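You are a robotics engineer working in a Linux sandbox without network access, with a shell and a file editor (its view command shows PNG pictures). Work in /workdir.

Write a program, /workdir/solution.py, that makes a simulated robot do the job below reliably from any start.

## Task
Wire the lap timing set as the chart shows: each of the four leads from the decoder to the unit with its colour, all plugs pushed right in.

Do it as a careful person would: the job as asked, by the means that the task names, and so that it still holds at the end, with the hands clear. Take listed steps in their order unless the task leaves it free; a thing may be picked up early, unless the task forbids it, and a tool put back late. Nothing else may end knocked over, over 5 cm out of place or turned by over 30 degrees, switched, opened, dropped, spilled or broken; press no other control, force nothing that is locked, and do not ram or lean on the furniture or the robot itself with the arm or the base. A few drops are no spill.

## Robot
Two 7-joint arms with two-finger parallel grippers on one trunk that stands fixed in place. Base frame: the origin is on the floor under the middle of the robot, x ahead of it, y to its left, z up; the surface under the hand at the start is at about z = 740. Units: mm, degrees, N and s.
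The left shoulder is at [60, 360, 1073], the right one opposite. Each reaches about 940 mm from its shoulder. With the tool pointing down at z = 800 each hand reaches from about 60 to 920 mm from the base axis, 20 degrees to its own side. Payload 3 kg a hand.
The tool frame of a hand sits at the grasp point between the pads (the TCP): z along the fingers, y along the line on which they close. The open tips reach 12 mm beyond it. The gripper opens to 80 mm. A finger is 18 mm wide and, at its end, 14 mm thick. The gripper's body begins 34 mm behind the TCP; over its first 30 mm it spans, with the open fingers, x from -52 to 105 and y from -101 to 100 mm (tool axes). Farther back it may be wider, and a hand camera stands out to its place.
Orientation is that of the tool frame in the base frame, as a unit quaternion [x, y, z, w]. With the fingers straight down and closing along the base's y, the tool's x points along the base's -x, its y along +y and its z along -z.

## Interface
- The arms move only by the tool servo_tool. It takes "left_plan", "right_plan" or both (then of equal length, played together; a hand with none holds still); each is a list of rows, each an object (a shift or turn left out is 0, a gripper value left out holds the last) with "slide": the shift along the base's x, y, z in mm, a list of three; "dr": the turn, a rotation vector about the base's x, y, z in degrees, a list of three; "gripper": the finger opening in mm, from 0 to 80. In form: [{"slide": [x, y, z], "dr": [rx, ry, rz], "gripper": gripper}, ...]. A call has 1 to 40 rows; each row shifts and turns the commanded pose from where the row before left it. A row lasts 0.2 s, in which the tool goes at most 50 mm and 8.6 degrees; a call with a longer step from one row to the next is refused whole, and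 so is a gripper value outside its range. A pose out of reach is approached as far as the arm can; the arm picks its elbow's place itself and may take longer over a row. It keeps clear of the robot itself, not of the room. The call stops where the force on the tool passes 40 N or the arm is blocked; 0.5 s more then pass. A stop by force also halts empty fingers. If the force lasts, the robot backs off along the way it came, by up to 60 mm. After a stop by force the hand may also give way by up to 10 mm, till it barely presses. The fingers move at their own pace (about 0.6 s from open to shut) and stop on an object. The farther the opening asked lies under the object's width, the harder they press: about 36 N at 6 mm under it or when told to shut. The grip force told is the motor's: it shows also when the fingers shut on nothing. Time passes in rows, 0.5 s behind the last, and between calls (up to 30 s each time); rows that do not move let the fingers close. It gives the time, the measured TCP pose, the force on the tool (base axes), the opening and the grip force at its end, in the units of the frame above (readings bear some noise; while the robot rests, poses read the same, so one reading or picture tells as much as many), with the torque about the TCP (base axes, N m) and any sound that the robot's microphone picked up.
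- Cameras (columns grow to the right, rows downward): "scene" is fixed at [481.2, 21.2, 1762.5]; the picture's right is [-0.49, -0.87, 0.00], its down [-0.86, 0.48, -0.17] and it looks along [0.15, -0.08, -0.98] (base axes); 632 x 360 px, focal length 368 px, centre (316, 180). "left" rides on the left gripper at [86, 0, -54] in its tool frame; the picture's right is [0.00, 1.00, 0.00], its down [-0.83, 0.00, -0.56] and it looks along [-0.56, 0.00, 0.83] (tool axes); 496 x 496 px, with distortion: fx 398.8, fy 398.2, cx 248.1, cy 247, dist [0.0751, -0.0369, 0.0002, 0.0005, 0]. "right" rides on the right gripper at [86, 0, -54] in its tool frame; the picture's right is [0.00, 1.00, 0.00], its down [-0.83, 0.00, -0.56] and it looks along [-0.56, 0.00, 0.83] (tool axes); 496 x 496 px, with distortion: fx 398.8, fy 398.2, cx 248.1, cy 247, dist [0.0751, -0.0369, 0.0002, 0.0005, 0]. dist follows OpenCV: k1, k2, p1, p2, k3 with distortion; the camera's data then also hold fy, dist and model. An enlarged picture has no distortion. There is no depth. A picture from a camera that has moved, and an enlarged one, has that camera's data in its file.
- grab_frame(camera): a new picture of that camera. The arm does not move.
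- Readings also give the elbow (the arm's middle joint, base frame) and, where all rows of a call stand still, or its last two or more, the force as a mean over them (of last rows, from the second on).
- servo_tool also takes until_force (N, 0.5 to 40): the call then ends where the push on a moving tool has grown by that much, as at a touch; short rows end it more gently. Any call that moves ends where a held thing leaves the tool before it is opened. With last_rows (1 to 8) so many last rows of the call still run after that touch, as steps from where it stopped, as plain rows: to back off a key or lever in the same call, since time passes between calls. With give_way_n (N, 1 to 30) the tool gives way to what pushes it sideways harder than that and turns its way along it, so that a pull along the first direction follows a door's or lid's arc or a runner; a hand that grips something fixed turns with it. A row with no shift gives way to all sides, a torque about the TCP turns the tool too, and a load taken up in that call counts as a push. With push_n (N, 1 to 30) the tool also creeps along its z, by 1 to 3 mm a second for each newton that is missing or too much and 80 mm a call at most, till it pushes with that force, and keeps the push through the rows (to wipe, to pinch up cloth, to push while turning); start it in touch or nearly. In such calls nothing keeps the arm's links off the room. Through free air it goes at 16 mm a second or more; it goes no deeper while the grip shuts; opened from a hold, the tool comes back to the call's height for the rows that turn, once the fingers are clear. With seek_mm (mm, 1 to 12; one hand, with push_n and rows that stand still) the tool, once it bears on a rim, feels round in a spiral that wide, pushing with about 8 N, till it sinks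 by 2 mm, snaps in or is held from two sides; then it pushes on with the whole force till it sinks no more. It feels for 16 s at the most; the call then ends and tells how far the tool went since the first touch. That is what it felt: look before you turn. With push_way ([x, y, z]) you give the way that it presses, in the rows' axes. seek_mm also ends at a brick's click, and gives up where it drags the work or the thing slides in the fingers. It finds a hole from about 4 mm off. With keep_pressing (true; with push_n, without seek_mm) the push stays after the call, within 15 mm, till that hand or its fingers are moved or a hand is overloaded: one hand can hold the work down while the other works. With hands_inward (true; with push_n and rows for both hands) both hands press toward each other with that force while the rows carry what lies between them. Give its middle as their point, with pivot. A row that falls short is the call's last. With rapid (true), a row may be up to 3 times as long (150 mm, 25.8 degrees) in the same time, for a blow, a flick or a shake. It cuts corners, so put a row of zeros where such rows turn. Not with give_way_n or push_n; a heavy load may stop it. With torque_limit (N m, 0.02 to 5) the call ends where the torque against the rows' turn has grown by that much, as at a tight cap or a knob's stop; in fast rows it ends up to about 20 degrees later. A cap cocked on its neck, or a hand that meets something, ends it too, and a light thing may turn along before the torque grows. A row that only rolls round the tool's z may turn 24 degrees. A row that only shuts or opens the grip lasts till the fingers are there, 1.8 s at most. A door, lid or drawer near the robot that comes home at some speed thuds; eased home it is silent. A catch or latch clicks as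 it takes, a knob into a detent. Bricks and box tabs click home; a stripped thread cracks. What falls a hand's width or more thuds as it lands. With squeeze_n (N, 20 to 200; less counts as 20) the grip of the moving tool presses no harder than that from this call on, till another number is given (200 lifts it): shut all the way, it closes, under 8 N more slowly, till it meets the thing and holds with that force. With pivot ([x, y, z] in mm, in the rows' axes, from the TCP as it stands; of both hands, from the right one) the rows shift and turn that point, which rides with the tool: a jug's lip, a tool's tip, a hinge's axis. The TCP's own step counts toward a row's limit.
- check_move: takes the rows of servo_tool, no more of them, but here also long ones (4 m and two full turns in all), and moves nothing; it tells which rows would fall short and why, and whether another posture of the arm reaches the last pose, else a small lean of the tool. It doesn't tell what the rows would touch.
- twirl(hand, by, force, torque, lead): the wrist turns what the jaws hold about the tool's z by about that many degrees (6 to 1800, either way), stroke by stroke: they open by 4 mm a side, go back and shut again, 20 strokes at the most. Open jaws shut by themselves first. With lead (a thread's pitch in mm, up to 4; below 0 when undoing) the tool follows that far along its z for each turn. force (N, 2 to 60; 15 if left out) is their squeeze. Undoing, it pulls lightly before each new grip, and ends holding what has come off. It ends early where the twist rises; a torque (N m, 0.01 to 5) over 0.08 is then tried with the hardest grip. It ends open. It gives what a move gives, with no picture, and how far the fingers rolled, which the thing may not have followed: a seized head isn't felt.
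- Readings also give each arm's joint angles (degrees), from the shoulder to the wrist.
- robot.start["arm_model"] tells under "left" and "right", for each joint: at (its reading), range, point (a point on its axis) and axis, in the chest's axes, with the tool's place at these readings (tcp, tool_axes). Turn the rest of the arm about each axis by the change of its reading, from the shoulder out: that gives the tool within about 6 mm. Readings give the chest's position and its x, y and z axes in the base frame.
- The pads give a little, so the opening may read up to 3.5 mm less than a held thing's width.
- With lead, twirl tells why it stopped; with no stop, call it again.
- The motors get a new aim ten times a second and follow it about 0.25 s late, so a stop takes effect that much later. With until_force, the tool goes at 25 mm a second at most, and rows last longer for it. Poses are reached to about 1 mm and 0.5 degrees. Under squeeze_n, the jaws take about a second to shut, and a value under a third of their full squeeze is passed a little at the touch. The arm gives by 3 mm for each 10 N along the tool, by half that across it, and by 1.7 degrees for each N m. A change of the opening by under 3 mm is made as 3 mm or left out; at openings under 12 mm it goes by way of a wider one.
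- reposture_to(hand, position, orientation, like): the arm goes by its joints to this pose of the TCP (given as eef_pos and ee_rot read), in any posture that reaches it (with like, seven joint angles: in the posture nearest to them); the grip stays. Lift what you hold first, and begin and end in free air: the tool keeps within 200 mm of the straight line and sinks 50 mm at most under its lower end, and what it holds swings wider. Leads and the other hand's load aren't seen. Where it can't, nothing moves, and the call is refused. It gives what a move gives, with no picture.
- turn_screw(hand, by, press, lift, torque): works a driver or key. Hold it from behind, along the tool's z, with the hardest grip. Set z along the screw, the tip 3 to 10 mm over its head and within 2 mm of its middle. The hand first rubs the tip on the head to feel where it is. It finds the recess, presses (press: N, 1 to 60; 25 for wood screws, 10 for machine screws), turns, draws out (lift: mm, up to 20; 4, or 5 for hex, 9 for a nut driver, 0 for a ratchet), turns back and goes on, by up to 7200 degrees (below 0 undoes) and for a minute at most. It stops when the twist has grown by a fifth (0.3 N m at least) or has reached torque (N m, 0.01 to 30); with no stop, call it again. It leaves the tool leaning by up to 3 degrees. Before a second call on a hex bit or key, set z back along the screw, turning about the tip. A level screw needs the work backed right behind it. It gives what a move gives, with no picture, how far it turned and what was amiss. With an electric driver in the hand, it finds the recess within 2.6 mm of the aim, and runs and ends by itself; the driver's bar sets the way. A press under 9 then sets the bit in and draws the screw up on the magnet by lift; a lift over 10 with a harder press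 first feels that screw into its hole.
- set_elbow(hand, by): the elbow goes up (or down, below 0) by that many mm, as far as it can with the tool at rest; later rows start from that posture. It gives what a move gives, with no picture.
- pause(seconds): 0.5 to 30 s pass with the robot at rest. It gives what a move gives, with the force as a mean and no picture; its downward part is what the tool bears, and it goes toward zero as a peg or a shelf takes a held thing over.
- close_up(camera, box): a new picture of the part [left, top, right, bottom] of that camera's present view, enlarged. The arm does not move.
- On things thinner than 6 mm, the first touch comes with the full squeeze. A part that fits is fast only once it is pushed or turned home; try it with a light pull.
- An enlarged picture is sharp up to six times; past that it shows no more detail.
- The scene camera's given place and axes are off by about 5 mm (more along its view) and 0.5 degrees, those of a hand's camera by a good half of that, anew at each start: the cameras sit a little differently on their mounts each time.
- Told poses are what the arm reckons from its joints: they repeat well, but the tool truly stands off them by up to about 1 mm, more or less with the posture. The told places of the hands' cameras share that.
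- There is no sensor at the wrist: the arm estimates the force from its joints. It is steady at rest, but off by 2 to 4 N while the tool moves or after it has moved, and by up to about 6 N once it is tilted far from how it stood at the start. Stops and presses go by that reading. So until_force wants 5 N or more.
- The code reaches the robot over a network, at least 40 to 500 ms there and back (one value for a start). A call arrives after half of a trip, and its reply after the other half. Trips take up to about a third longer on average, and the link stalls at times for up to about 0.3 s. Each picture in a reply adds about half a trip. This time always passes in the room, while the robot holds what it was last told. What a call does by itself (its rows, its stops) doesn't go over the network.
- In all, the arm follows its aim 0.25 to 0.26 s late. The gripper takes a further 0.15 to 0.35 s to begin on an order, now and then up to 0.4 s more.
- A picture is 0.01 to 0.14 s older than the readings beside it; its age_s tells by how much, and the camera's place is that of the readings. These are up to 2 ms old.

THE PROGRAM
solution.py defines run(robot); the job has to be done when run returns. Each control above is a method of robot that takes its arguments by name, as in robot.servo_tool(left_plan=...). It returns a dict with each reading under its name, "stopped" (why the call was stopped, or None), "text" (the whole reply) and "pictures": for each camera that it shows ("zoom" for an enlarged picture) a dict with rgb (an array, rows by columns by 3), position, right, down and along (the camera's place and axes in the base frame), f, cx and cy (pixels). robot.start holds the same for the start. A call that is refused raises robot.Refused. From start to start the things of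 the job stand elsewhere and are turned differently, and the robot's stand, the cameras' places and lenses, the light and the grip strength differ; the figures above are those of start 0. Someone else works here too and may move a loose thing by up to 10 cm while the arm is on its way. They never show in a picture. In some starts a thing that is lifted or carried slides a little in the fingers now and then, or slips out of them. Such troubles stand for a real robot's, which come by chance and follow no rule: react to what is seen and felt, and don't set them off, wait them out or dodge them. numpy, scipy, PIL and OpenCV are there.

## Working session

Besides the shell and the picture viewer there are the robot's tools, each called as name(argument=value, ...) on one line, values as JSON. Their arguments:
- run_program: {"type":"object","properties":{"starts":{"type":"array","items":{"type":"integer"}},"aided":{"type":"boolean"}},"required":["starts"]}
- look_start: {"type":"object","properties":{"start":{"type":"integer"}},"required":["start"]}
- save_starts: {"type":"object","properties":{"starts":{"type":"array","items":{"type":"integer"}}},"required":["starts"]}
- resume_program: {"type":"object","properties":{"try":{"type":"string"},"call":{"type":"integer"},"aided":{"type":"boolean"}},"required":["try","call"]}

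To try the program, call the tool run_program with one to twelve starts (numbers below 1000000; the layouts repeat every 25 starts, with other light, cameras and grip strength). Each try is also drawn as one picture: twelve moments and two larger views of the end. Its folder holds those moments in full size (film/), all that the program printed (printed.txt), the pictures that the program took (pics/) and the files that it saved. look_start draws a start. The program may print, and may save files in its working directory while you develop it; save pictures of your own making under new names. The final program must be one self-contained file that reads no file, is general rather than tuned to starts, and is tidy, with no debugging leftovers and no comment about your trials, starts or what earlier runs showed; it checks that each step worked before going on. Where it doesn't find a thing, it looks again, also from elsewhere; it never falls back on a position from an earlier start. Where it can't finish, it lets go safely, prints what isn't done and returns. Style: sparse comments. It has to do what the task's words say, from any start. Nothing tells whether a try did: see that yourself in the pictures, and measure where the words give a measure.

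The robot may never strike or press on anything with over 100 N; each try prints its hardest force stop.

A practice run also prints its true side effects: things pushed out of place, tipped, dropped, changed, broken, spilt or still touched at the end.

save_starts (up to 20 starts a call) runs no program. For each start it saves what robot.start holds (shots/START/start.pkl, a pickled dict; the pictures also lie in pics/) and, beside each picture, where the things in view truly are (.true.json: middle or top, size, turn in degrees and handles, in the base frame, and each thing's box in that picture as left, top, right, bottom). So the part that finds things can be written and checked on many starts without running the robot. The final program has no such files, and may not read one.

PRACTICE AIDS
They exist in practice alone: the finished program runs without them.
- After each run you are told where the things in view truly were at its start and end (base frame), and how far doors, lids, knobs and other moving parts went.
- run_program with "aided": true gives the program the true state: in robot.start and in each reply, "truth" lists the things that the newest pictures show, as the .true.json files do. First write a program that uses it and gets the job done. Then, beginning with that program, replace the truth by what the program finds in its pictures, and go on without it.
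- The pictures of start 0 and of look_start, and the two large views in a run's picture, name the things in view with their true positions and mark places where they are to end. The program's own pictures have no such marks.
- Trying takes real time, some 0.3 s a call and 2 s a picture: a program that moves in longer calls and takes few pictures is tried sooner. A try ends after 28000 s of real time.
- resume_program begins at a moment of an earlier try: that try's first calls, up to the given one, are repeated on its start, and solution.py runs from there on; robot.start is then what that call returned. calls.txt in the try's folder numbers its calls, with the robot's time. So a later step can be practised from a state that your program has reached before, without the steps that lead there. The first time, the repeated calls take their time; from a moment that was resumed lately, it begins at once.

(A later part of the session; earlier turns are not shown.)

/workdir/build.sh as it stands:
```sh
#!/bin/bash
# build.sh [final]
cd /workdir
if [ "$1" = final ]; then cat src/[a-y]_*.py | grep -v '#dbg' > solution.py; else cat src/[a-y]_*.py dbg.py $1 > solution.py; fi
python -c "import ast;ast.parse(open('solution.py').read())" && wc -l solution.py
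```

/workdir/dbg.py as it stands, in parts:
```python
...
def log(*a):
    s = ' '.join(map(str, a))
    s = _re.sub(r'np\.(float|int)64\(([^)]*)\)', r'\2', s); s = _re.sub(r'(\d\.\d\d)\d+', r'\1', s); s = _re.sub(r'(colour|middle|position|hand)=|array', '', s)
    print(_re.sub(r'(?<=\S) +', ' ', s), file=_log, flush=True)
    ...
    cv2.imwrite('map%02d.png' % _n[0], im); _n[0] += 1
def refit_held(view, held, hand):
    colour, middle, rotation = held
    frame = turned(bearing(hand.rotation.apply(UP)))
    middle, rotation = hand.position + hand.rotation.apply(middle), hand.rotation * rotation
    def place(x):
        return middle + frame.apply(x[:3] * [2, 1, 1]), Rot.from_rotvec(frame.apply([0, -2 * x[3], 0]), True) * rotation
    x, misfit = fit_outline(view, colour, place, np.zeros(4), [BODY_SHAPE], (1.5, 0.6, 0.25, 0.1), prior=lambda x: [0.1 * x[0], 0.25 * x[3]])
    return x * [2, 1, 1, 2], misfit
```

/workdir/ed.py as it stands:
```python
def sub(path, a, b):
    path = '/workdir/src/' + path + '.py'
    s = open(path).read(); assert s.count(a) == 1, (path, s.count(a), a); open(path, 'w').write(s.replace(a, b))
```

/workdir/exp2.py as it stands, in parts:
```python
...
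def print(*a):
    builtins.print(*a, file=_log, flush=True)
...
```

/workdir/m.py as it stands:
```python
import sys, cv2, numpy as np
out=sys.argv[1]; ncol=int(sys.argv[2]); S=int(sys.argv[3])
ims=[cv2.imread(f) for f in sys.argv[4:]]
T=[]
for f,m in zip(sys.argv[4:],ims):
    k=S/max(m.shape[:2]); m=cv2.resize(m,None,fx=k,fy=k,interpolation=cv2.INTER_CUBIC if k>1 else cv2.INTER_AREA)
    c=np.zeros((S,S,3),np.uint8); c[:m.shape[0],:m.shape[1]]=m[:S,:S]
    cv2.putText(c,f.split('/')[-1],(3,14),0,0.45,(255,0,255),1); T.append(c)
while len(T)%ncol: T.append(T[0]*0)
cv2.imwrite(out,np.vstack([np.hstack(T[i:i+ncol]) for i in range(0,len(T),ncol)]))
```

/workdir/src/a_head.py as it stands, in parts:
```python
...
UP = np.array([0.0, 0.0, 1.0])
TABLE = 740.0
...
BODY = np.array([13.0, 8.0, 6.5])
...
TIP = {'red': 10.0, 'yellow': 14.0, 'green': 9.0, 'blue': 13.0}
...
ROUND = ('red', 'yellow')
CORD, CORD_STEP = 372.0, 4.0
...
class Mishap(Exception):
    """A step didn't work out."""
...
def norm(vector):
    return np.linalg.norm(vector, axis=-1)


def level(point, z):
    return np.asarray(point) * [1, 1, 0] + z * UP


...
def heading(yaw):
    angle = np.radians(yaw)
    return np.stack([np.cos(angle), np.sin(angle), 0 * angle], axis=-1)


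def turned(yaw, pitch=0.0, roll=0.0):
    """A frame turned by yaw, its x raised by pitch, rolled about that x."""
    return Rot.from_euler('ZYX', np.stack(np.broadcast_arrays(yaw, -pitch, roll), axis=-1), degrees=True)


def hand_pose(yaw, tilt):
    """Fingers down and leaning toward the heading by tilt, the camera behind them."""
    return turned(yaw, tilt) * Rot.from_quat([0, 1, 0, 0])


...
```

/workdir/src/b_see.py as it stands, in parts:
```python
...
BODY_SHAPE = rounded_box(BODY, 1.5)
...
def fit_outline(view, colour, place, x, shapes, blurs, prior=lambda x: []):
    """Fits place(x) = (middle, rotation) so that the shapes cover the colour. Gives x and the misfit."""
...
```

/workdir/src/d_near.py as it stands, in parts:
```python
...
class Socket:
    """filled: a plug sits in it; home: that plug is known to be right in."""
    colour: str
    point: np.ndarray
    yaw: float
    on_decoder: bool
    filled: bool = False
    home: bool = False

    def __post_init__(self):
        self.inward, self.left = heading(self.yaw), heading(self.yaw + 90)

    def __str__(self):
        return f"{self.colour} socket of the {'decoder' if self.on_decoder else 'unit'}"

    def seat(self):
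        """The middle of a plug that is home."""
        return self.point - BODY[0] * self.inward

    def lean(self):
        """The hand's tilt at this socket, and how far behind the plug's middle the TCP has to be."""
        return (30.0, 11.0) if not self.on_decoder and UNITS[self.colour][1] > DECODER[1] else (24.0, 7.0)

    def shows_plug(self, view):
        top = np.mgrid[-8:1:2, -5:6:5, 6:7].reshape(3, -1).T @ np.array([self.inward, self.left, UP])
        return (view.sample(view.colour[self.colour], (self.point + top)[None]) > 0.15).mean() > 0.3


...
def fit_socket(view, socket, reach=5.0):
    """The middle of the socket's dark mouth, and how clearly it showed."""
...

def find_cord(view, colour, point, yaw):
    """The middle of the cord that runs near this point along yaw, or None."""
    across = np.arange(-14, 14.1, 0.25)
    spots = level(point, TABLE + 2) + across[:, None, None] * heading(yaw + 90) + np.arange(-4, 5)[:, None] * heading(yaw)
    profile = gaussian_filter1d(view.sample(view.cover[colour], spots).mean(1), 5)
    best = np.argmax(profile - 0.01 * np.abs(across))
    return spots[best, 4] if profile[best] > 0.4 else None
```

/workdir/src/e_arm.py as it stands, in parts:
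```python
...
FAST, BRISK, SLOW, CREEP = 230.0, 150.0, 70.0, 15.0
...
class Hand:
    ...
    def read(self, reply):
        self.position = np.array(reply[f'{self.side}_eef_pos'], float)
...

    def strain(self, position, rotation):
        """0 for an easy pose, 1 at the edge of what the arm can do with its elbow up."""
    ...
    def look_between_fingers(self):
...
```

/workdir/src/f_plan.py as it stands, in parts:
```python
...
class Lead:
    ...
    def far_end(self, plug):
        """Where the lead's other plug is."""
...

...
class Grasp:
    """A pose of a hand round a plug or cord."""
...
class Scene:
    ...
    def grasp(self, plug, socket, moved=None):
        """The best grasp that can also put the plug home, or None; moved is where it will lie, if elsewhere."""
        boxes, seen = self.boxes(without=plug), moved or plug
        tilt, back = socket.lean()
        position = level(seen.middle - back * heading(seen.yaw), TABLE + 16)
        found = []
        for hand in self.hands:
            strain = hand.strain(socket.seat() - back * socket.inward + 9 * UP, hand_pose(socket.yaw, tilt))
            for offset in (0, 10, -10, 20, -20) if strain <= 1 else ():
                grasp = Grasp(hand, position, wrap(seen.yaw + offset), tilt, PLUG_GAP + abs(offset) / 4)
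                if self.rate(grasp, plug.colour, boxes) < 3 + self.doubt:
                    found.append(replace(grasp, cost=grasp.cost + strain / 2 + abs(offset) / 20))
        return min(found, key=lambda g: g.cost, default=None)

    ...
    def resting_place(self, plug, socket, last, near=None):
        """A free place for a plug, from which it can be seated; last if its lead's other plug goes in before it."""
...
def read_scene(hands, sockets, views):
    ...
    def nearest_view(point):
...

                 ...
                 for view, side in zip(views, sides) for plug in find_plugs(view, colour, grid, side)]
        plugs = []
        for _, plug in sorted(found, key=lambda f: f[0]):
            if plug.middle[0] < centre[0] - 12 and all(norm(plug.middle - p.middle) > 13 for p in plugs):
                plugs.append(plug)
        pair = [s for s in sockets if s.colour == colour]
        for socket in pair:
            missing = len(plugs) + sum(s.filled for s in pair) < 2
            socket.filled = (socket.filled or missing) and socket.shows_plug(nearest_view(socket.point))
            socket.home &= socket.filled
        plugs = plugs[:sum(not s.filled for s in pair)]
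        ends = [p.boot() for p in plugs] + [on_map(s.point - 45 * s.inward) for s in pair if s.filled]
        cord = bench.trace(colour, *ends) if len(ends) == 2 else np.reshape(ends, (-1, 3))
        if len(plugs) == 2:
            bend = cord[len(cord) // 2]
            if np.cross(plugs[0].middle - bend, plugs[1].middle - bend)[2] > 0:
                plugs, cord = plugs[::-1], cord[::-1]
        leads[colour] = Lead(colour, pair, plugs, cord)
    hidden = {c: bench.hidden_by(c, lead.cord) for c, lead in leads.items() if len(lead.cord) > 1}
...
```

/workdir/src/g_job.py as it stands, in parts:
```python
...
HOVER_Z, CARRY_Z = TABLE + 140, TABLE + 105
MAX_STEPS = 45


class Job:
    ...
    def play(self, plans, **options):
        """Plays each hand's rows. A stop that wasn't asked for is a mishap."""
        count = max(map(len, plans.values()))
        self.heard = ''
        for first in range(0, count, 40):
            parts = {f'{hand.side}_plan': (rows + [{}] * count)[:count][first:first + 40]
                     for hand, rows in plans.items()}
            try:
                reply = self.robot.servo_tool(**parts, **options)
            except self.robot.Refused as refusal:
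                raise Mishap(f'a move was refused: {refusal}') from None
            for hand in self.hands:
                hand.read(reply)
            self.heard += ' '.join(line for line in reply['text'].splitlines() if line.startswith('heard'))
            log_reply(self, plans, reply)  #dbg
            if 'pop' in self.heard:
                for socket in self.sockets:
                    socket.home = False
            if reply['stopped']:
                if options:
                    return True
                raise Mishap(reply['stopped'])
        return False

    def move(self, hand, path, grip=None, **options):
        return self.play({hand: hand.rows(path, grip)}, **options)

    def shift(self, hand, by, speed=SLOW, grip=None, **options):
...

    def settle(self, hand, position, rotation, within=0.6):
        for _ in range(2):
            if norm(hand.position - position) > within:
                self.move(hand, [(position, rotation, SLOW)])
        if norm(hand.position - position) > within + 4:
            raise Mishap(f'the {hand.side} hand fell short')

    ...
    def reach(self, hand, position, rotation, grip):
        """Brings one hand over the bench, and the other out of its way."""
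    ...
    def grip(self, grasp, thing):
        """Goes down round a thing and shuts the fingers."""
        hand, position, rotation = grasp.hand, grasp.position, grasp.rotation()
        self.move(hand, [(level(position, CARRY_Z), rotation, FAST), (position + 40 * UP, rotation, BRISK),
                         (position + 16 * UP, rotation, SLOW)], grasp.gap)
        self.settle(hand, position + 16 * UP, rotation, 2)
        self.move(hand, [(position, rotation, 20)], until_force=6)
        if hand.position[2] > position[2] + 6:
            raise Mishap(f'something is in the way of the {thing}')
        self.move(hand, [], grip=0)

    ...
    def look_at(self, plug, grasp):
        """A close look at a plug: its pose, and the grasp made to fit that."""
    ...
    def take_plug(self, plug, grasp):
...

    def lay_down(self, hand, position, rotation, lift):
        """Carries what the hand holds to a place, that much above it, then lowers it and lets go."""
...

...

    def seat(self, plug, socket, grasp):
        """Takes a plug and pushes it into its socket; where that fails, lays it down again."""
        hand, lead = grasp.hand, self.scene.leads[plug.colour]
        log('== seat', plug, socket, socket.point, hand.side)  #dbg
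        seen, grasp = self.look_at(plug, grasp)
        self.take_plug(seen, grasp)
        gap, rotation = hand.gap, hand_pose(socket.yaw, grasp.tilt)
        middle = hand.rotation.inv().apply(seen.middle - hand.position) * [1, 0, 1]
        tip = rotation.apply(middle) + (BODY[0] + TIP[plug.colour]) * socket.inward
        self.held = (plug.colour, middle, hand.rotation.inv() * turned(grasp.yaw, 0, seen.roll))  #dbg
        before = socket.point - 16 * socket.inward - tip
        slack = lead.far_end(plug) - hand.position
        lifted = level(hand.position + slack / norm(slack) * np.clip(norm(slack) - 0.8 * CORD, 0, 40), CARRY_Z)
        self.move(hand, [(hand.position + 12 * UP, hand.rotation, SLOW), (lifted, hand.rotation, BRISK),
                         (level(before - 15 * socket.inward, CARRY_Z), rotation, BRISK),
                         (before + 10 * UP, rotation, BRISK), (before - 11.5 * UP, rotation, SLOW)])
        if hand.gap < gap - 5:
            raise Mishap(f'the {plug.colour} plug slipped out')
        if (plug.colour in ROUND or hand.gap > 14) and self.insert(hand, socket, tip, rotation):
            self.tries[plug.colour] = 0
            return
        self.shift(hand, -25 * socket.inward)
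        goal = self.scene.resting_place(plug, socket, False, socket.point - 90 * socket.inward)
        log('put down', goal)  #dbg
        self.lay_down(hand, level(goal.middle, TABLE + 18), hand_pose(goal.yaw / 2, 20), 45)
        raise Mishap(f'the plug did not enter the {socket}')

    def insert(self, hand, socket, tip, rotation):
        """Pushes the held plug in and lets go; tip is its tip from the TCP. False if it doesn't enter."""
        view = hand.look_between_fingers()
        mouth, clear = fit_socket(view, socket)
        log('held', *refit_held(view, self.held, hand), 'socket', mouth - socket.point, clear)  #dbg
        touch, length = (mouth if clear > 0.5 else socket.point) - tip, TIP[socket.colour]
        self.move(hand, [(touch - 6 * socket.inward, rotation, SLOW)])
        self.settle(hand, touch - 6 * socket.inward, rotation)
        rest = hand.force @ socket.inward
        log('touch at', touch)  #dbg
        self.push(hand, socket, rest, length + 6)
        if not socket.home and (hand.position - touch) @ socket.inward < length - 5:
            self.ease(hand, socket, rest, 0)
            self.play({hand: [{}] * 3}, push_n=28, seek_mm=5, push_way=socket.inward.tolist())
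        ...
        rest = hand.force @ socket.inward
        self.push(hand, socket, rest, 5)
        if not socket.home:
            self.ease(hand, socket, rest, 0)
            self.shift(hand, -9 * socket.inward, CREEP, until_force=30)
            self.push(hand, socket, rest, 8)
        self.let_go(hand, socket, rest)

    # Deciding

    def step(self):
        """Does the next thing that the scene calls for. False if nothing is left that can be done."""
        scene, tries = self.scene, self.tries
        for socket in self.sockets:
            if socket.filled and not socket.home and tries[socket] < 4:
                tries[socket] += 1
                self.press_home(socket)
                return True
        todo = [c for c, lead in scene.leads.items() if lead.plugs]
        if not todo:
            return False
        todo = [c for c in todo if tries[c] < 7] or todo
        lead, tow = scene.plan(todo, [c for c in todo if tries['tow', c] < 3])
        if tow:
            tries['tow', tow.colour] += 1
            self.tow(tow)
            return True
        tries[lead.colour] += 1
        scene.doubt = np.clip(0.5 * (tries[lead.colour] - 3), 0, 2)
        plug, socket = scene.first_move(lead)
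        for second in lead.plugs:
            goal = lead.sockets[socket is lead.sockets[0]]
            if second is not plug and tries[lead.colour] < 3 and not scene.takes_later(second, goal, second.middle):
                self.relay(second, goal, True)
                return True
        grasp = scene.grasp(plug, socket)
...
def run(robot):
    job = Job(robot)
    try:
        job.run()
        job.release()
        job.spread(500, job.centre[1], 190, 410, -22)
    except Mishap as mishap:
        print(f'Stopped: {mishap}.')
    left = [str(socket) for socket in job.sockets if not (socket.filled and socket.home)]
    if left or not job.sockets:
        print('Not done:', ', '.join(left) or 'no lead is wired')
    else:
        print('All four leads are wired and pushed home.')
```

View /workdir/v/a.png

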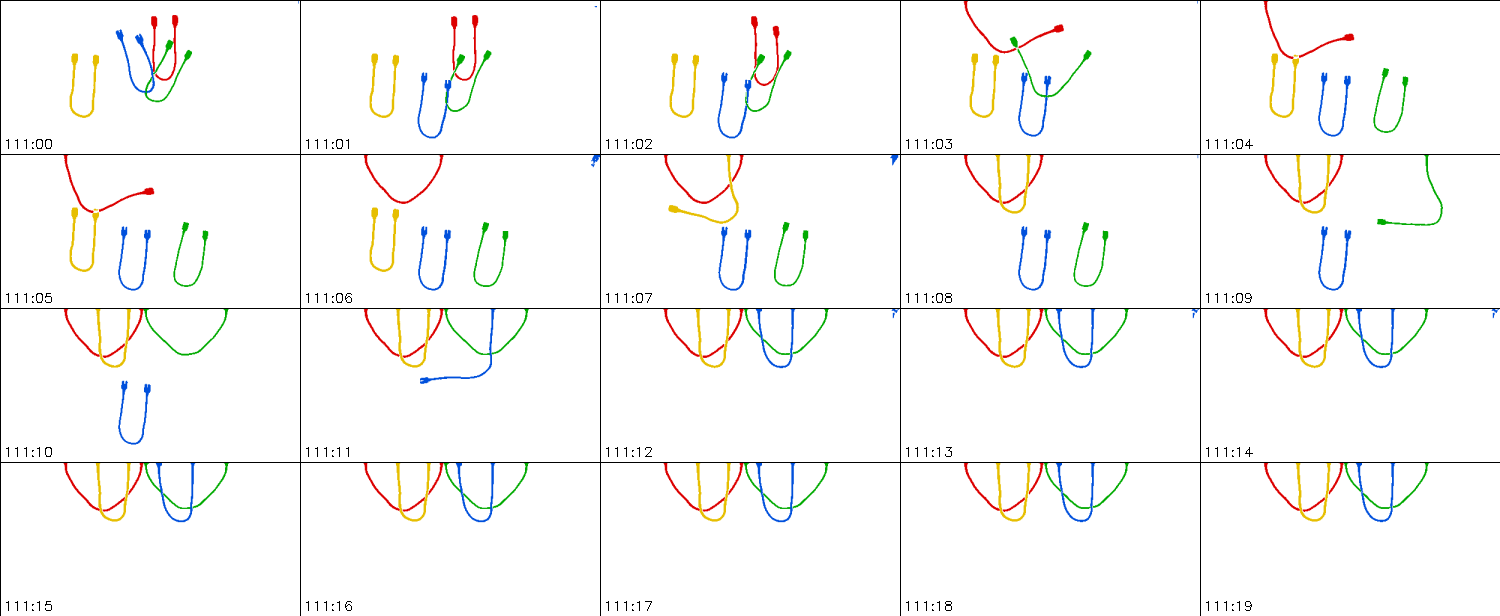

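```bash
cd /workdir && f(){ sed 's/ j \[[^]]*\] ely [-0-9]*//' | cut -c1-170; }; sed -n '/^scene 11 /,/^scene 12 /p' runs/019_start111/log.txt | f; echo; grep -E "^(held|depth|== press|!!)|heard" runs/019_start111/log.txt | f | head -48 | tail -40 | cut -c1-90 | paste - - ; echo; sed -n '/^scene 5 /,/^scene 8 /p' runs/019_start102/log.txt | f | grep -v 'g 27\|g 80\|g 79\|^plan\|^repos'
```

```text
scene 11 b -H (519,108,97,0.04) L384 u
plan [('b', 0.0, None)]
== seat Plug('blue', ([519.3, 108.9, 746.5]), yaw=97.85, roll=0.0, misfit=0.03) blue socket of the decoder [764.2 -17.6 780. ] right
  t307.0 r [518.6 108.4 880.6] F [2.9 0. 1. ] g 27.0 0.2 
seen Plug('blue', ([519.8, 111.1, 746.5]), yaw=98.65, roll=0.0, misfit=0.02)
grasp Grasp(right, ([520.9, 104.2, 756. ]), yaw=98.65, tilt=24.0, gap=27.0, cost=0.42)
  t309.4 r [520.6 103.9 772. ] F [ 3.7 -1.3 1.5] g 27.0 0.0 
  t311.1 r [521.2 104.7 755.4] F [ 3.8 -2.4 1.9] g 27.0 0.1 
  t312.4 r [521.2 104.8 755.4] F [ 4.1 -2.5 1.5] g 15.0 39.8 
  t317.0 r [715.7 -18.8 778.2] F [ 2.9 -0.9 2. ] g 15.0 39.6 
held [ 1.7 0. -0.9 4. ] 0.07 socket [ 0. 2.2 -0.3] 0.99
  t318.4 r [725.9 -14.6 787.9] F [ 1.3 -1.7 0.9] g 15.0 40.2 
  t319.3 r [725.8 -16.2 789.3] F [ 0.4 -0.6 0.5] g 15.0 40.4 
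  t320.1 r [725.9 -14.6 788. ] F [ 2.2 -1.2 0.1] g 15.0 40.1 
touch at [731.8 -15.4 788.6]
  t322.1 r [739.1 -14.5 787.7] F [-15.5 -4.3 5. ] g 15.0 39.9 
  t323.1 r [740.4 -14.7 788.2] F [-23.9 -6. 5.3] g 15.0 39.7 
depth 8.59 home False
  t323.9 r [740.5 -14.7 788.1] F [-6. -1. 1.3] g 15.0 39.9 
  t325.3 r [740.5 -14.8 788.2] F [ 1.5 -0.6 0.3] g 24.9 0.0 
  t328.7 l [ 499.7 232.8 1149.4] F [-1.7 -0.4 -1.6] g 80.1 0.0 
reposture right [56.9, 0.5, -34.9, 104.0, 8.2, 95.7, 21.2] [ 502.1 -147.6 1150. ]
scene 12 b -H L0 u

depth 16.28 home True	held [-0.2 0. 0.2 0. ] 0.08 socket [ 0. 1.4 -0.2] 0.99
  t218.1 l [741.7 199.7 789.7] F [-10.7 1.6 0.3] g 15.0 39.9 ['heard: snap']	depth 15.56 home True
held [ 3.5 0.1 -0.4 0.7] 0.07 socket [ 0. 1. -0.4] 0.99	  t244.2 r [ 744.1 -225.1 789.1] F [-11. -1.7 3.9] g 15.0 40.1 ['heard: snap']
depth 8.93 home True	held [ 2.9 0. -0.8 1.6] 0.06 socket [ 0. 2.2 -0.2] 0.99
  t269.4 r [744.5 25.1 790.5] F [-6.5 -2.5 5.8] g 15.0 40.2 ['heard: snap']	depth 9.25 home True
held [-2.2 0.4 2.1 7.6] 0.18 socket [ 0. 1.6 -0.4] 0.94	  t293.6 r [ 740.2 -120.1 789.6] F [-10.5 -1.4 2.1] g 15.0 39.7 ['heard: snap']
depth 13.25 home True	held [ 1.7 0. -0.9 4. ] 0.07 socket [ 0. 2.2 -0.3] 0.99
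depth 8.59 home False	!! MISHAP the blue cord was missed
!! MISHAP the blue cord was missed	!! MISHAP something is in the way of the blue cord
held [ 0.4 0.1 1.5 -7.4] 0.06 socket [ 0. 2.7 -0. ] 0.99	depth 7.94 home False
!! MISHAP the plug did not enter the blue socket of the decoder	held [ 0.1 0.2 2.9 -7.7] 0.08 socket [ 0. 2.4 -0.3] 0.99
depth 8.16 home False	  t585.5 r [577. -75.7 766.6] F [ 4.2 -1.1 -0.8] g 2.4 40.7 ['heard: pop']
== press red socket of the unit left	  t608.9 l [732.5 299.6 788.6] F [-1.1 1.2 0.2] g 15.0 39.9 ['heard: pop']
  t611.1 l [740.5 299.9 788.7] F [-15. 3.3 3.6] g 15.0 40.2 ['heard: snap']	== press red socket of the decoder left
== press red socket of the decoder left	  t662.0 l [732.8 64.8 788.3] F [-0.7 1.4 -0.8] g 15.0 40.1 ['heard: pop']
  t664.3 l [740.5 64.6 788.6] F [-14. 5.7 2.3] g 15.0 39.4 ['heard: snap']	== press red socket of the unit left
  t685.5 l [732.6 299.8 789. ] F [-0.8 2.1 -0.1] g 15.0 40.3 ['heard: pop']	  t687.7 l [741.2 299.6 789.3] F [-12.8 4.2 1.6] g 15.0 40.3 ['heard: snap']
== press red socket of the decoder left	== press red socket of the decoder left
== press yellow socket of the unit left	== press yellow socket of the unit left
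== press yellow socket of the unit left	== press yellow socket of the unit left

scene 5 r H- (645,-138,-63,0.04) L384 u | g -- (712,-360,4,0.04) (718,-430,4,0.04) L376 u | b -- (508,14,-5,0.04) (556,14,25,0.04) L372 u
== seat Plug('red', ([ 645. , -138.1, 746.5]), yaw=-63.54, roll=0.0, misfit=0.03) red socket of the decoder [766.8 -85.7 780. ] right
  t154.3 r [ 644.9 -137.5 880.1] F [-0.6 -0.4 -1. ] g 26.7 0.0 
seen Plug('red', ([ 645.1, -137.2, 746.5]), yaw=-65.52, roll=0.0, misfit=0.02)
grasp Grasp(right, ([ 642.2, -130.8, 756. ]), yaw=-65.52, tilt=24.0, gap=27.0, cost=0.62)
  t158.4 r [ 642.7 -130.3 772.3] F [-1.4 -0.2 -0.9] g 26.7 0.0 
  t160.3 r [ 642.2 -130.8 755.6] F [-1.1 -0.4 -0.3] g 26.7 0.1 
  t161.8 r [ 642.2 -130.9 755.7] F [-0.8 0.1 0.3] g 15.4 25.5 
  t165.9 r [720.9 -85.6 778.1] F [ 0.4 1.1 -1. ] g 15.0 26.1 
held [ 3. 0.1 -3.9 20.9] 0.06 socket [-0. 1.1 -0.2] 0.98
  t168.0 r [730.8 -85.1 788.3] F [-0.8 0.9 -0.6] g 15.0 26.3 
  t169.1 r [730.7 -84.9 789.7] F [-0.9 0.4 0.3] g 15.0 25.8 
  t170.3 r [731.7 -84.9 788.2] F [-1.4 0.4 -0.1] g 15.0 26.6 
touch at [737. -84.8 789.1]
  t172.4 r [739.6 -84.9 786.3] F [-24.4 -3.3 0.1] g 15.0 26.7 
  t173.7 r [740.9 -84.5 786. ] F [-32.3 -5.3 1.2] g 15.0 26.3 
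  t174.8 r [741. -84.6 785.7] F [-5.7 -0.3 -4.6] g 14.8 25.1 
  t191.9 r [740.7 -85.3 783.3] F [-8.7 2.5 -0.8] g 14.8 26.2 ['the right tool went since the first touch: [-0.1, -0.5, -2.2]']
depth 3.74 home False
  t193.2 r [717.5 -88. 783.4] F [-0.2 0.2 -1.2] g 14.8 26.0 
put down Plug('red', ([676.8, -86.1, 746.5]), yaw=-50.42, roll=0.0, misfit=0.0)
  t195.9 r [677.3 -85.7 770.5] F [-1.9 -0.4 -0.4] g 14.8 25.3 
  t197.9 r [677.1 -85.9 763.8] F [ 0.1 -0.1 0.2] g 14.8 25.8 ["stopped in row 5 (right hand): the force on the tool changed by as much as was asked; the commanded pose no
  t199.7 r [677. -85.9 763.5] F [-0.5 0.2 -0.8] g 23.9 0.0 
!! MISHAP the plug did not enter the red socket of the decoder
scene 6 r H- (685,-92,-39,0.03) L388 u | g -- (712,-360,4,0.04) (718,-429,4,0.04) L376 u | b -- (508,14,-5,0.04) (556,14,26,0.04) L372 u
== seat Plug('red', ([685.7, -92.9, 746.5]), yaw=-39.89, roll=0.0, misfit=0.03) red socket of the decoder [766.8 -85.7 780. ] right
  t212.3 r [685.5 -94.2 880.8] F [-1.7 -0.4 -0.1] g 26.6 0.0 
seen Plug('red', ([683.3, -92.8, 746.5]), yaw=-39.78, roll=0.0, misfit=0.03)
grasp Grasp(right, ([677.9, -88.4, 756. ]), yaw=-39.78, tilt=24.0, gap=27.0, cost=0.41)
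  t215.4 r [678.1 -88. 771.1] F [-1.6 1.5 -0.4] g 26.6 0.1 
  t217.1 r [677.8 -88.3 756. ] F [-0.8 0.3 -1. ] g 26.6 0.1 
  t218.6 r [677.8 -88.4 756.1] F [-0.8 0.3 -0.6] g 15.4 26.2 
  t222.1 r [721. -86.2 778.5] F [-0.3 1.7 0.1] g 14.8 26.0 
held [ 2.9 0. -4. 23.6] 0.05 socket [-0. 0.9 -0.1] 0.98
  t224.3 r [731.4 -84.7 789.7] F [ 0.1 1.8 -0.7] g 14.8 25.8 
  t225.4 r [730. -85.2 789.4] F [-1. 0.7 -0.9] g 14.8 26.4 
  t226.7 r [731.1 -84.6 788.9] F [-0.9 1.4 -0.9] g 14.8 25.7 
touch at [736.8 -85. 789.5]
  t228.8 r [739.8 -84.9 786.1] F [-21.7 -3.3 -0.2] g 14.8 26.0 
  t230.1 r [741.3 -84.6 786. ] F [-27.8 -3.8 0.4] g 14.8 26.1 
  t231.2 r [741.1 -84.7 785.7] F [-3.3 1.7 -4.5] g 14.8 26.3 
  t240.7 r [740.2 -85.5 785. ] F [-3.6 0.6 -2. ] g 14.8 26.1 ['the right tool went since the first touch: [-1.0, -0.8, -0.6]', 'stopped in row 3 (right hand): it sank and
depth 3.44 home False
  t242.0 r [716.2 -85.6 785.4] F [ 0.3 1.2 -0.2] g 14.8 25.7 
put down Plug('red', ([676.8, -86.1, 746.5]), yaw=-50.42, roll=0.0, misfit=0.0)
  t244.7 r [676.8 -86.2 769.7] F [-0.9 0.5 -0.2] g 14.8 25.9 
  t246.4 r [677. -86. 764.3] F [-1.4 0. 0.3] g 14.8 25.9 ["stopped in row 4 (right hand): the force on the tool changed by as much as was asked; the commanded pose now li
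  t247.9 r [677. -86. 764.4] F [-1.5 0.2 -0.6] g 23.9 0.1 
!! MISHAP the plug did not enter the red socket of the decoder
scene 7 r H- (685,-91,-39,0.04) L388 u | g -- (712,-360,4,0.04) (718,-430,3,0.04) L376 u | b -- (508,14,-6,0.04) (556,14,29,0.04) L372 u
== seat Plug('red', ([685.4, -91. , 746.5]), yaw=-39.19, roll=0.0, misfit=0.03) red socket of the decoder [766.8 -85.7 780. ] right
  t258.8 r [685.6 -91. 879.1] F [-0.8 -1.8 0.7] g 26.9 0.0 
seen Plug('red', ([683.2, -91.5, 746.5]), yaw=-39.34, roll=0.0, misfit=0.03)
grasp Grasp(right, ([677.8, -87. , 756. ]), yaw=-39.34, tilt=24.0, gap=27.0, cost=0.41)
  t261.9 r [677.7 -86.8 772.4] F [-1.8 0.9 0. ] g 26.9 0.1 
  t263.8 r [677.5 -86.5 756.2] F [-0.8 1. -0.3] g 26.9 0.0 
  t265.3 r [677.6 -86.8 756.3] F [-1.1 1.1 -0.7] g 15.4 25.7 
  t268.8 r [721.2 -85.6 778.9] F [-1.2 0.7 0.9] g 15.4 25.8 
held [-0.5 -0. 0.4 -2.6] 0.07 socket [-0. 1.1 0.6] 0.99
  t270.8 r [729.8 -84.8 789. ] F [-0.8 1.7 -0.8] g 15.4 25.7 
  t271.9 r [730.2 -85.1 790.8] F [-0.5 0.4 -0.7] g 15.4 25.9 
touch at [736.5 -84.7 790.4]
  t274.0 r [742.1 -84.9 790.4] F [-15.2 -1.3 3.6] g 15.4 25.8 
  t275.3 r [746.1 -84.7 790.3] F [-15.4 -0.8 1.4] g 15.4 26.4 ['heard: snap']
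depth 9.61 home True
  t276.4 r [746.1 -84.7 790.3] F [-10.8 -0.2 0.5] g 15.4 26.0 
  t278.5 r [746.2 -84.8 790.3] F [-0.6 0.8 -0.1] g 25.4 0.1 
scene 8 g -- (711,-360,4,0.04) (717,-430,3,0.04) L372 u | b -- (508,14,-5,0.04) (555,15,29,0.04) L372 u
```

```bash
cd /workdir && cat > t1.py <<'E'
import glob,re,numpy as np
np.set_printoptions(precision=2,suppress=True,linewidth=200)
num=lambda s:np.array(re.findall(r'-?\d+\.?\d*',s),float)
R=[];first=[];last=[]
for f in glob.glob('runs/01[59]_start*/log.txt'):
    L=open(f).read().split('\n')
    for i,l in enumerate(L):
        if l.startswith('touch at'):
            goal=num(l)-[6,0,0]; j=i-1; P=[]
            while not L[j].startswith('held'): P.insert(0,num(L[j].split('[')[1].split(']')[0])); j-=1
            first.append(P[0]-goal); last.append(P[-1]-goal)
            for a,b in zip(P,P[1:]): R.append(np.r_[goal-a,b-a])
R=np.array(R); print(len(R),len(first)); print('first',np.mean(first,0),np.std(first,0),'last',np.mean(last,0),np.std(last,0))
for k in range(3):
    a,b=R[:,k],R[:,3+k]; g=a@b/(a@a); print(k,g,np.std(b-g*a),np.std(a))
    for lo,hi in((0,.3),(.3,.6),(.6,.9),(.9,3)):
        m=(abs(a)>lo)&(abs(a)<=hi); print('  ',lo,hi,m.sum(),np.mean(b[m]*np.sign(a[m])).round(2),np.std(b[m]*np.sign(a[m])).round(2))
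E
python t1.py; for s in 100 104 107 111; do paste <(ls runs/019_start$s/pics/*zoom.png) <(grep -B12 '^held' runs/019_start$s/log.txt | grep '^== seat' | cut -c15-18) <(grep '^held' runs/019_start$s/log.txt | cut -c1-36) | grep blue; done | tee /tmp/blue.txt; python m.py v/a.png 5 300 $(cut -f1 /tmp/blue.txt | head -10)
```

```text
181 184
first [-0.05  0.09 -0.12] [0.41 0.49 0.49] last [0.   0.   0.01] [0.34 0.36 0.37]
0 1.4448441247002544 0.4013347212894801 0.5240295814438893
   0 0.3 53 0.29 0.39
   0.3 0.6 58 0.66 0.47
   0.6 0.9 46 1.04 0.39
   0.9 3 11 1.45 0.36
1 1.4322834645669247 0.4040977665761189 0.5918089072745228
   0 0.3 46 0.24 0.37
   0.3 0.6 63 0.69 0.46
   0.6 0.9 44 1.09 0.44
   0.9 3 18 1.55 0.45
2 1.4313282336578712 0.3766687698333769 0.5521203208468594
   0 0.3 53 0.14 0.35
   0.3 0.6 59 0.55 0.48
   0.6 0.9 51 1.13 0.34
   0.9 3 12 1.65 0.31
runs/019_start100/pics/108_zoom.png	blue	held [-5.5 0.5 2.5 13.8] 0.20 socket
runs/019_start100/pics/125_zoom.png	blue	held [ 0.1 0. 0.3 -1.1] 0.11 socket 
runs/019_start104/pics/094_zoom.png	blue	held [-23.5 -1.4 4.4 -1.4] 0.27 sock
runs/019_start104/pics/109_zoom.png	blue	held [-1.7 -0. 0.8 -1.4] 0.11 socket
runs/019_start107/pics/161_zoom.png	blue	held [-2.1 0.5 1.7 6.5] 0.17 socket 
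runs/019_start107/pics/180_zoom.png	blue	held [ 1.8 0.1 -0.3 0.4] 0.06 socket
runs/019_start111/pics/170_zoom.png	blue	held [-2.2 0.4 2.1 7.6] 0.18 socket 
runs/019_start111/pics/187_zoom.png	blue	held [ 1.7 0. -0.9 4. ] 0.07 socket 
runs/019_start111/pics/274_zoom.png	blue	held [ 0.4 0.1 1.5 -7.4] 0.06 socket
runs/019_start111/pics/297_zoom.png	blue	held [ 0.1 0.2 2.9 -7.7] 0.08 socket
runs/019_start111/pics/757_zoom.png	blue	held [-0.2 0.1 2.3 -6.5] 0.08 socket
```

View /workdir/v/a.png

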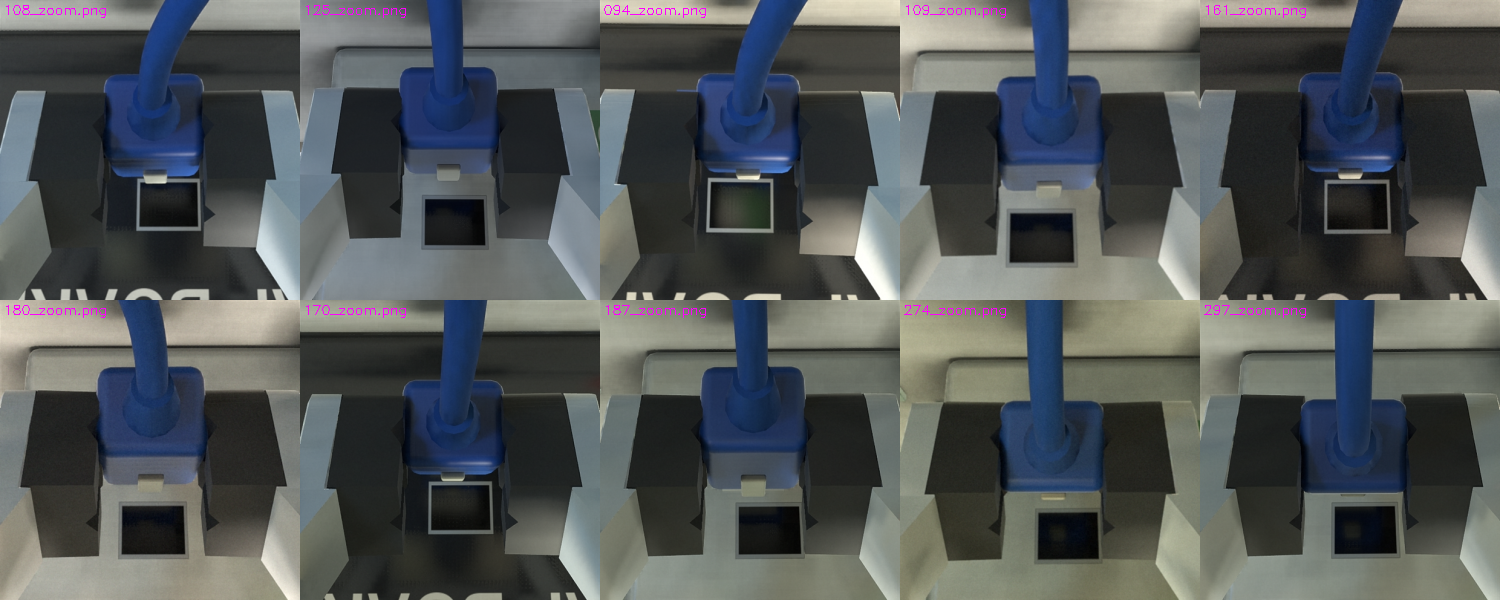

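```bash
cd /workdir && cat > t1.py <<'E'
import glob,re,numpy as np, cv2
num=lambda s:np.array(re.findall(r'-?\d+\.?\d*',s),float)
R=[]
for f in glob.glob('runs/01[59]_start*/log.txt'):
    L=open(f).read().split('\n')
    for i,l in enumerate(L):
        if l.startswith('== seat'): c=re.search('red|yellow|green|blue',l).group()
        if l.startswith('held'): h=num(l)
        if l.startswith('touch at'):
            t=num(l); p=num(L[i+1].split('[')[1].split(']')[0]); F=num(L[i+1].split('[')[2].split(']')[0])-num(L[i-1].split('[')[2].split(']')[0])
            ok=next(x for x in L[i:] if x.startswith('depth')).endswith('True')
            R.append((c,h[0],h[2],h[3],h[4],p[2]-t[2],*F,ok,f[5:17]))
for r in sorted(R,key=lambda r:r[3]):
    if r[4]<0.13 and abs(r[3])>2.3 or not r[9]: print(r[0][:3],'x%.1f z%.1f p%.1f m%.2f'%r[1:5],'tipz %.1f'%(r[2]+.25*r[1]+r[3]*.42),'dz %.1f F %.0f %.0f %.0f'%r[5:9],r[9],r[10])
A=np.array([r[5:9] for r in R if r[4]<0.13 and abs(r[3])<=2.3]); print(len(A),A.mean(0),A.std(0))
E
python t1.py; sed -n '/^== press yellow/,/^scene/p' runs/019_start111/log.txt | head -14 | sed 's/ j \[[^]]*\] ely [-0-9]*//' | cut -c1-150
```

```text
blu x0.1 z2.9 p-7.7 m0.08 tipz -0.3 dz 1.0 F -18 -5 7 False 019_start111
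gre x2.9 z-1.1 p-7.7 m0.08 tipz -3.6 dz 0.1 F -15 0 3 True 019_start111
blu x0.4 z1.5 p-7.4 m0.06 tipz -1.5 dz 0.5 F -14 2 3 False 019_start111
blu x-0.2 z2.3 p-6.5 m0.08 tipz -0.5 dz 0.8 F -18 -6 7 False 019_start111
yel x-0.5 z1.3 p-5.4 m0.08 tipz -1.1 dz 0.6 F -22 6 5 False 015_start108
blu x-13.9 z2.4 p-4.4 m0.20 tipz -2.9 dz -0.2 F -16 -2 2 False 015_start101
red x-0.5 z0.4 p-2.6 m0.07 tipz -0.8 dz 0.0 F -15 -2 4 True 019_start102
yel x-0.6 z-0.0 p2.4 m0.08 tipz 0.9 dz -0.9 F -17 2 2 False 015_start111
red x1.0 z-1.7 p2.5 m0.06 tipz -0.4 dz 0.4 F -12 2 5 True 019_start111
gre x2.0 z-1.2 p2.8 m0.07 tipz 0.5 dz -0.4 F -9 1 4 True 019_start101
yel x-0.2 z0.2 p3.9 m0.08 tipz 1.8 dz -1.9 F -17 4 1 True 015_start102
blu x1.7 z-0.9 p4.0 m0.07 tipz 1.2 dz -0.9 F -18 -3 5 False 019_start111
red x0.6 z-0.0 p4.6 m0.05 tipz 2.1 dz -1.1 F -14 -4 1 True 015_start100
gre x3.7 z-1.0 p4.7 m0.05 tipz 1.9 dz -0.6 F -11 -2 2 True 015_start106
red x2.3 z-0.3 p4.8 m0.11 tipz 2.3 dz -1.0 F -14 -2 3 True 015_start111
yel x0.1 z-0.5 p5.9 m0.08 tipz 2.0 dz -1.7 F -25 5 4 True 015_start105
yel x1.6 z-0.5 p6.4 m0.07 tipz 2.6 dz -2.1 F -24 6 0 True 015_start102
yel x-0.3 z-3.2 p11.0 m0.08 tipz 1.3 dz -1.5 F -25 3 3 True 019_start111
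blu x-4.3 z4.1 p13.2 m0.15 tipz 8.6 dz -5.6 F -28 -1 -1 False 015_start102
red x3.0 z-3.9 p20.9 m0.06 tipz 5.6 dz -2.8 F -23 -4 0 False 019_start102
red x2.9 z-4.0 p23.6 m0.05 tipz 6.6 dz -3.4 F -21 -5 1 False 019_start102
134 [ -0.01716418 -12.50149254   0.0761194    2.89776119] [0.38294345 2.83646261 2.35470881 1.39725031]
== press yellow socket of the unit left
  t745.8 l [736.5 198.4 849.3] F [ 0. -0.6 -2.3] g 25.5 0.0 
  t747.3 l [737.2 199. 805.2] F [-0.6 -0.5 0.3] g 25.5 0.1 
  t748.9 l [735.7 198.3 788.9] F [-0.6 -0.9 -1. ] g 25.5 0.0 
  t750.1 l [735.3 199.3 788.9] F [-1.6 1.5 -0.9] g 15.0 39.9 
  t751.1 l [735.5 199.2 789. ] F [-17.4 3.5 2.6] g 15.0 39.5 
  t752.1 l [735.7 199.4 789. ] F [-27.8 5.1 4.9] g 15.0 40.1 
  t753.0 l [735.6 199.5 788.8] F [-5.9 2.5 -0.3] g 15.0 40.0 
  t754.4 l [729.2 199.4 788.5] F [ 2.5 2. -0.4] g 15.0 39.8 
  t755.6 l [731.7 199.2 788.7] F [-14.4 3.2 2.4] g 15.0 40.2 
  t756.7 l [735.8 199.3 788.8] F [-16.6 3.6 3. ] g 15.0 40.0 
  t757.7 l [736. 199.3 788.9] F [-29.6 5. 5.9] g 15.0 40.0 
  t758.5 l [735.9 199.4 788.8] F [-11.8 3.3 1.9] g 15.0 40.2 
  t760.0 l [735.9 199.3 788.9] F [-1.4 -1.1 -0.6] g 24.9 0.1 
```

```bash
cd /workdir && python - <<'E'
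from ed import sub
import re
p='/workdir/src/g_job.py'; s=open(p).read()
a=s.index('    def seat(self, plug'); b=s.index('    # Deciding')
s=s[:a]+'''    def seat(self, plug, socket, grasp):
        """Takes a plug and pushes it into its socket; where that fails, lays it down again."""
        hand, lead = grasp.hand, self.scene.leads[plug.colour]
        log('== seat', plug, socket, socket.point, hand.side)  #dbg
        seen, grasp = self.look_at(plug, grasp)
        self.take_plug(seen, grasp)
        gap, rotation = hand.gap, hand_pose(socket.yaw, grasp.tilt)
        middle = hand.rotation.inv().apply(seen.middle - hand.position) * [1, 0, 1]
        before = socket.point - (16 + BODY[0] + TIP[plug.colour]) * socket.inward - rotation.apply(middle)
        slack = lead.far_end(plug) - hand.position
        lifted = level(hand.position + slack / norm(slack) * np.clip(norm(slack) - 0.8 * CORD, 0, 40), CARRY_Z)
        self.move(hand, [(hand.position + 12 * UP, hand.rotation, SLOW), (lifted, hand.rotation, BRISK),
                         (level(before - 15 * socket.inward, CARRY_Z), rotation, BRISK),
                         (before + 10 * UP, rotation, BRISK), (before - 11.5 * UP, rotation, SLOW)])
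        if hand.gap < gap - 5:
            raise Mishap(f'the {plug.colour} plug slipped out')
        if plug.colour in ROUND or hand.gap > 14:
            aim = self.aim(hand, socket, hand.position + hand.rotation.apply(middle), 90 * (hand.gap < 14))
            if aim and self.insert(hand, socket, *aim):
                self.tries[plug.colour] = self.tries[socket] = 0
                return
        self.shift(hand, -25 * socket.inward)
        goal = self.scene.resting_place(plug, socket, False, socket.point - 90 * socket.inward)
        log('put down', goal)  #dbg
        self.lay_down(hand, level(goal.middle, TABLE + 19), hand_pose(goal.yaw / 2, 20), 45)
        raise Mishap(f'the plug did not enter the {socket}')

    def aim(self, hand, socket, middle, roll):
        """Looks at the held plug and its socket: the hand's pose where they touch, or None if the plug sits askew."""
        view = hand.look_between_fingers()
        mouth, clear = fit_socket(view, socket)
        rise, pitch = fit_held(view, socket, middle, roll)
        log('held', rise, pitch, 'socket', mouth - socket.point, clear)  #dbg
        if clear > 0.5:
            socket.point = mouth
        if abs(pitch) > 15:
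            return None
        tip = middle + rise * UP + turned(socket.yaw, pitch).apply([BODY[0] + TIP[socket.colour], 0, 0])
        rotation = hand_pose(socket.yaw, socket.lean()[0] - min(pitch, 0))
        return socket.point - (rotation * hand.rotation.inv()).apply(tip - hand.position), rotation

    def insert(self, hand, socket, touch, rotation):
        """Pushes the held plug in and lets go. False if it doesn't enter."""
        def entered():
            return socket.home or (hand.position - touch) @ socket.inward > max(5, TIP[socket.colour] - 7)

        self.move(hand, [(touch - 6 * socket.inward, rotation, SLOW)])
        self.settle(hand, touch - 6 * socket.inward, rotation)
        rest = hand.force
        log('touch at', touch)  #dbg
        self.push(hand, socket, rest, 5)
        if not entered():
            self.ease(hand, socket, rest, 0)
            self.play({hand: [{}] * 3}, push_n=20, seek_mm=5, push_way=socket.inward.tolist())
            socket.home = self.clicked()
            self.push(hand, socket, rest)
        log('depth', (hand.position - touch) @ socket.inward, 'home', socket.home)  #dbg
        socket.filled = entered()
        if socket.filled:
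            self.let_go(hand, socket, rest)
        return socket.filled

    def push(self, hand, socket, rest, free=0):
        """Pushes the held plug on till it bears firmly, giving way sideways; rest is the force with no load."""
        for _ in range(10):
            load = hand.force - rest
            ahead = load @ socket.inward
            if -ahead > FIRM - 4:
                return
            stroke = (free + GIVE * (FIRM + ahead)) * socket.inward + GIVE / 2 * (load - ahead * socket.inward)
            stopped = self.shift(hand, stroke, CREEP, until_force=FIRM + 5)
            socket.home, free = socket.home or self.clicked(), 0
            if stopped:
                return

    def clicked(self):
        return 'snap' in self.heard or 'click' in self.heard

    def ease(self, hand, socket, rest, left):
        """Draws back till the push has fallen to what is to be left."""
        excess = (rest - hand.force) @ socket.inward - left
        if excess > 3:
            self.shift(hand, -GIVE * excess * socket.inward)

    def let_go(self, hand, socket, rest):
        self.ease(hand, socket, rest, 10)
        self.move(hand, [], grip=25)

    def press_home(self, socket):
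        """Takes a plug that sits in its socket and pushes it in as far as it goes."""
        tilt, back = socket.lean()
        rotation, position = hand_pose(socket.yaw, tilt), socket.seat() - (back + 3) * socket.inward + 9 * UP
        hand = min(self.hands, key=lambda h: h.strain(position, rotation) + norm(h.shoulder - position) / 1000)
        log('== press', socket, hand.side)  #dbg
        self.reach(hand, level(position, CARRY_Z + 5), rotation, 25)
        self.grip(Grasp(hand, position, socket.yaw, tilt, 25), f'plug in the {socket}')
        if hand.gap < 11:
            socket.filled = socket.home = False
            raise Mishap(f'there is no plug in the {socket}')
        rest = hand.force
        self.push(hand, socket, rest)
        socket.firm = socket.home
        self.let_go(hand, socket, rest)

'''+s[b:]
open(p,'w').write(s)
sub('g_job', "MAX_STEPS = 45\n", "FIRM = 26.0  # N: well over what a plug needs, and under what the grip bears\nGIVE = 0.3  # mm that the arm gives for each N\nMAX_STEPS = 60\n")
sub('g_job', '''            if 'pop' in self.heard:
                for socket in self.sockets:
                    socket.home = False
''', '')
sub('g_job', "self.move(hand, [(position, rotation, SLOW)])\n        if norm", "self.move(hand, [(position + 0.35 * (hand.position - position), rotation, SLOW)])\n        if norm")
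sub('g_job', "self.move(hand, [(position, rotation, 20)], until_force=6)", "self.move(hand, [(position + 3 * UP, rotation, 20), (position, rotation, 6)], until_force=6)")
sub('g_job', '''        for socket in self.sockets:
            if socket.filled and not socket.home and tries[socket] < 4:
                tries[socket] += 1
                self.press_home(socket)
                return True
        todo = [c for c, lead in scene.leads.items() if lead.plugs]
        if not todo:
            return False
''', '''        todo = [c for c, lead in scene.leads.items() if lead.plugs]
        loose = [s for s in self.sockets if s.filled and not s.firm and tries[s] < 4 and not (s.home and todo)]
        for socket in sorted(loose, key=lambda s: s.point[1]):
            tries[socket] += 1
            self.press_home(socket)
        if loose or not todo:
            return bool(loose)
        for socket in self.sockets:
            socket.firm = False
''')
sub('g_job', "if not (socket.filled and socket.home)]", "if not socket.firm]")
sub('d_near', '''"""filled: a plug sits in it; home: that plug is known to be right in."""''', '''"""filled: a plug sits in it; home: that plug has snapped in; firm: it was pressed after all other work."""''')
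sub('d_near', "    home: bool = False\n", "    home: bool = False\n    firm: bool = False\n")
sub('d_near', '''def find_cord(''', '''def fit_held(view, socket, middle, roll):
    """How far the held plug has risen from middle, and how far its tip has tilted up; zeros if that is unclear."""
    def place(x):
        return middle + 2 * x[0] * socket.inward + x[1] * socket.left + x[2] * UP, turned(socket.yaw, 2 * x[3], roll)

    x, misfit = fit_outline(view, socket.colour, place, np.zeros(4), [BODY_SHAPE], (1.5, 0.6, 0.25, 0.1),
                            prior=lambda x: [0.1 * x[0], 0.25 * x[3]])
    log('fit', x * [2, 1, 1, 2], misfit)  #dbg
    ray = middle - view.position
    return (x[2] - 2 * x[0] * ray[2] / (ray @ socket.inward), 2 * x[3]) if misfit < 0.125 else (0.0, 0.0)


def find_cord(''')
sub('f_plan', '''            socket.filled = (socket.filled or missing) and socket.shows_plug(nearest_view(socket.point))
            socket.home &= socket.filled
''', '''            if socket.shows_plug(nearest_view(socket.point)):
                socket.filled |= missing
            else:
                socket.home = socket.firm = False
''')
sub('f_plan', "level(seen.middle - back * heading(seen.yaw), TABLE + 16)", "level(seen.middle - back * heading(seen.yaw), TABLE + 16.4)")
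s=open('/workdir/dbg.py').read(); open('/workdir/dbg.py','w').write(s[:s.index('def refit_held')])
E
./build.sh; grep -n "home" src/f_plan.py
```

```text
1345 solution.py
140:        """The best grasp that can also put the plug home, or None; moved is where it will lie, if elsewhere."""
318:                socket.home = socket.firm = False
```

```bash
cd /workdir && python - <<'E'
from ed import sub
sub('f_plan', '''            if socket.shows_plug(nearest_view(socket.point)):
                socket.filled |= missing
            else:
                socket.home = socket.firm = False
''', '''            socket.shown = socket.shows_plug(nearest_view(socket.point))
            socket.filled |= missing and socket.shown
''')
sub('g_job', "loose = [s for s in self.sockets if s.filled and not s.firm and tries[s] < 4 and not (s.home and todo)]",
 "loose = [s for s in self.sockets if s.filled and tries[s] < 4 and not (s.shown and (s.home if todo else s.firm))]")
sub('g_job', "socket.filled = socket.home = False", "socket.filled = socket.home = socket.firm = False")
sub('d_near', '''"""filled: a plug sits in it; home: that plug has snapped in; firm: it was pressed after all other work."""''', '''"""filled: it has a plug; home: that snapped in; firm: it was pressed last; shown: the last look agreed."""''')
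sub('d_near', "    firm: bool = False\n", "    firm: bool = False\n    shown: bool = False\n")
E
./build.sh
cat > ends.py <<'E'
# ends.py RUN: brief table from the truth that the run's folder holds, if any
import sys,glob,os
print(os.listdir(sorted(glob.glob(f'runs/{sys.argv[1]}_start*'))[0])[:0], [f for f in os.listdir(sorted(glob.glob(f'runs/{sys.argv[1]}_start*'))[0]) if not f.startswith(('map','survey'))])
E
python ends.py 019
```

```text
1344 solution.py
[] ['log.txt', 'film', 'calls.txt', 'solution.py', 'printed.txt', 'pics', 'film.png']
```

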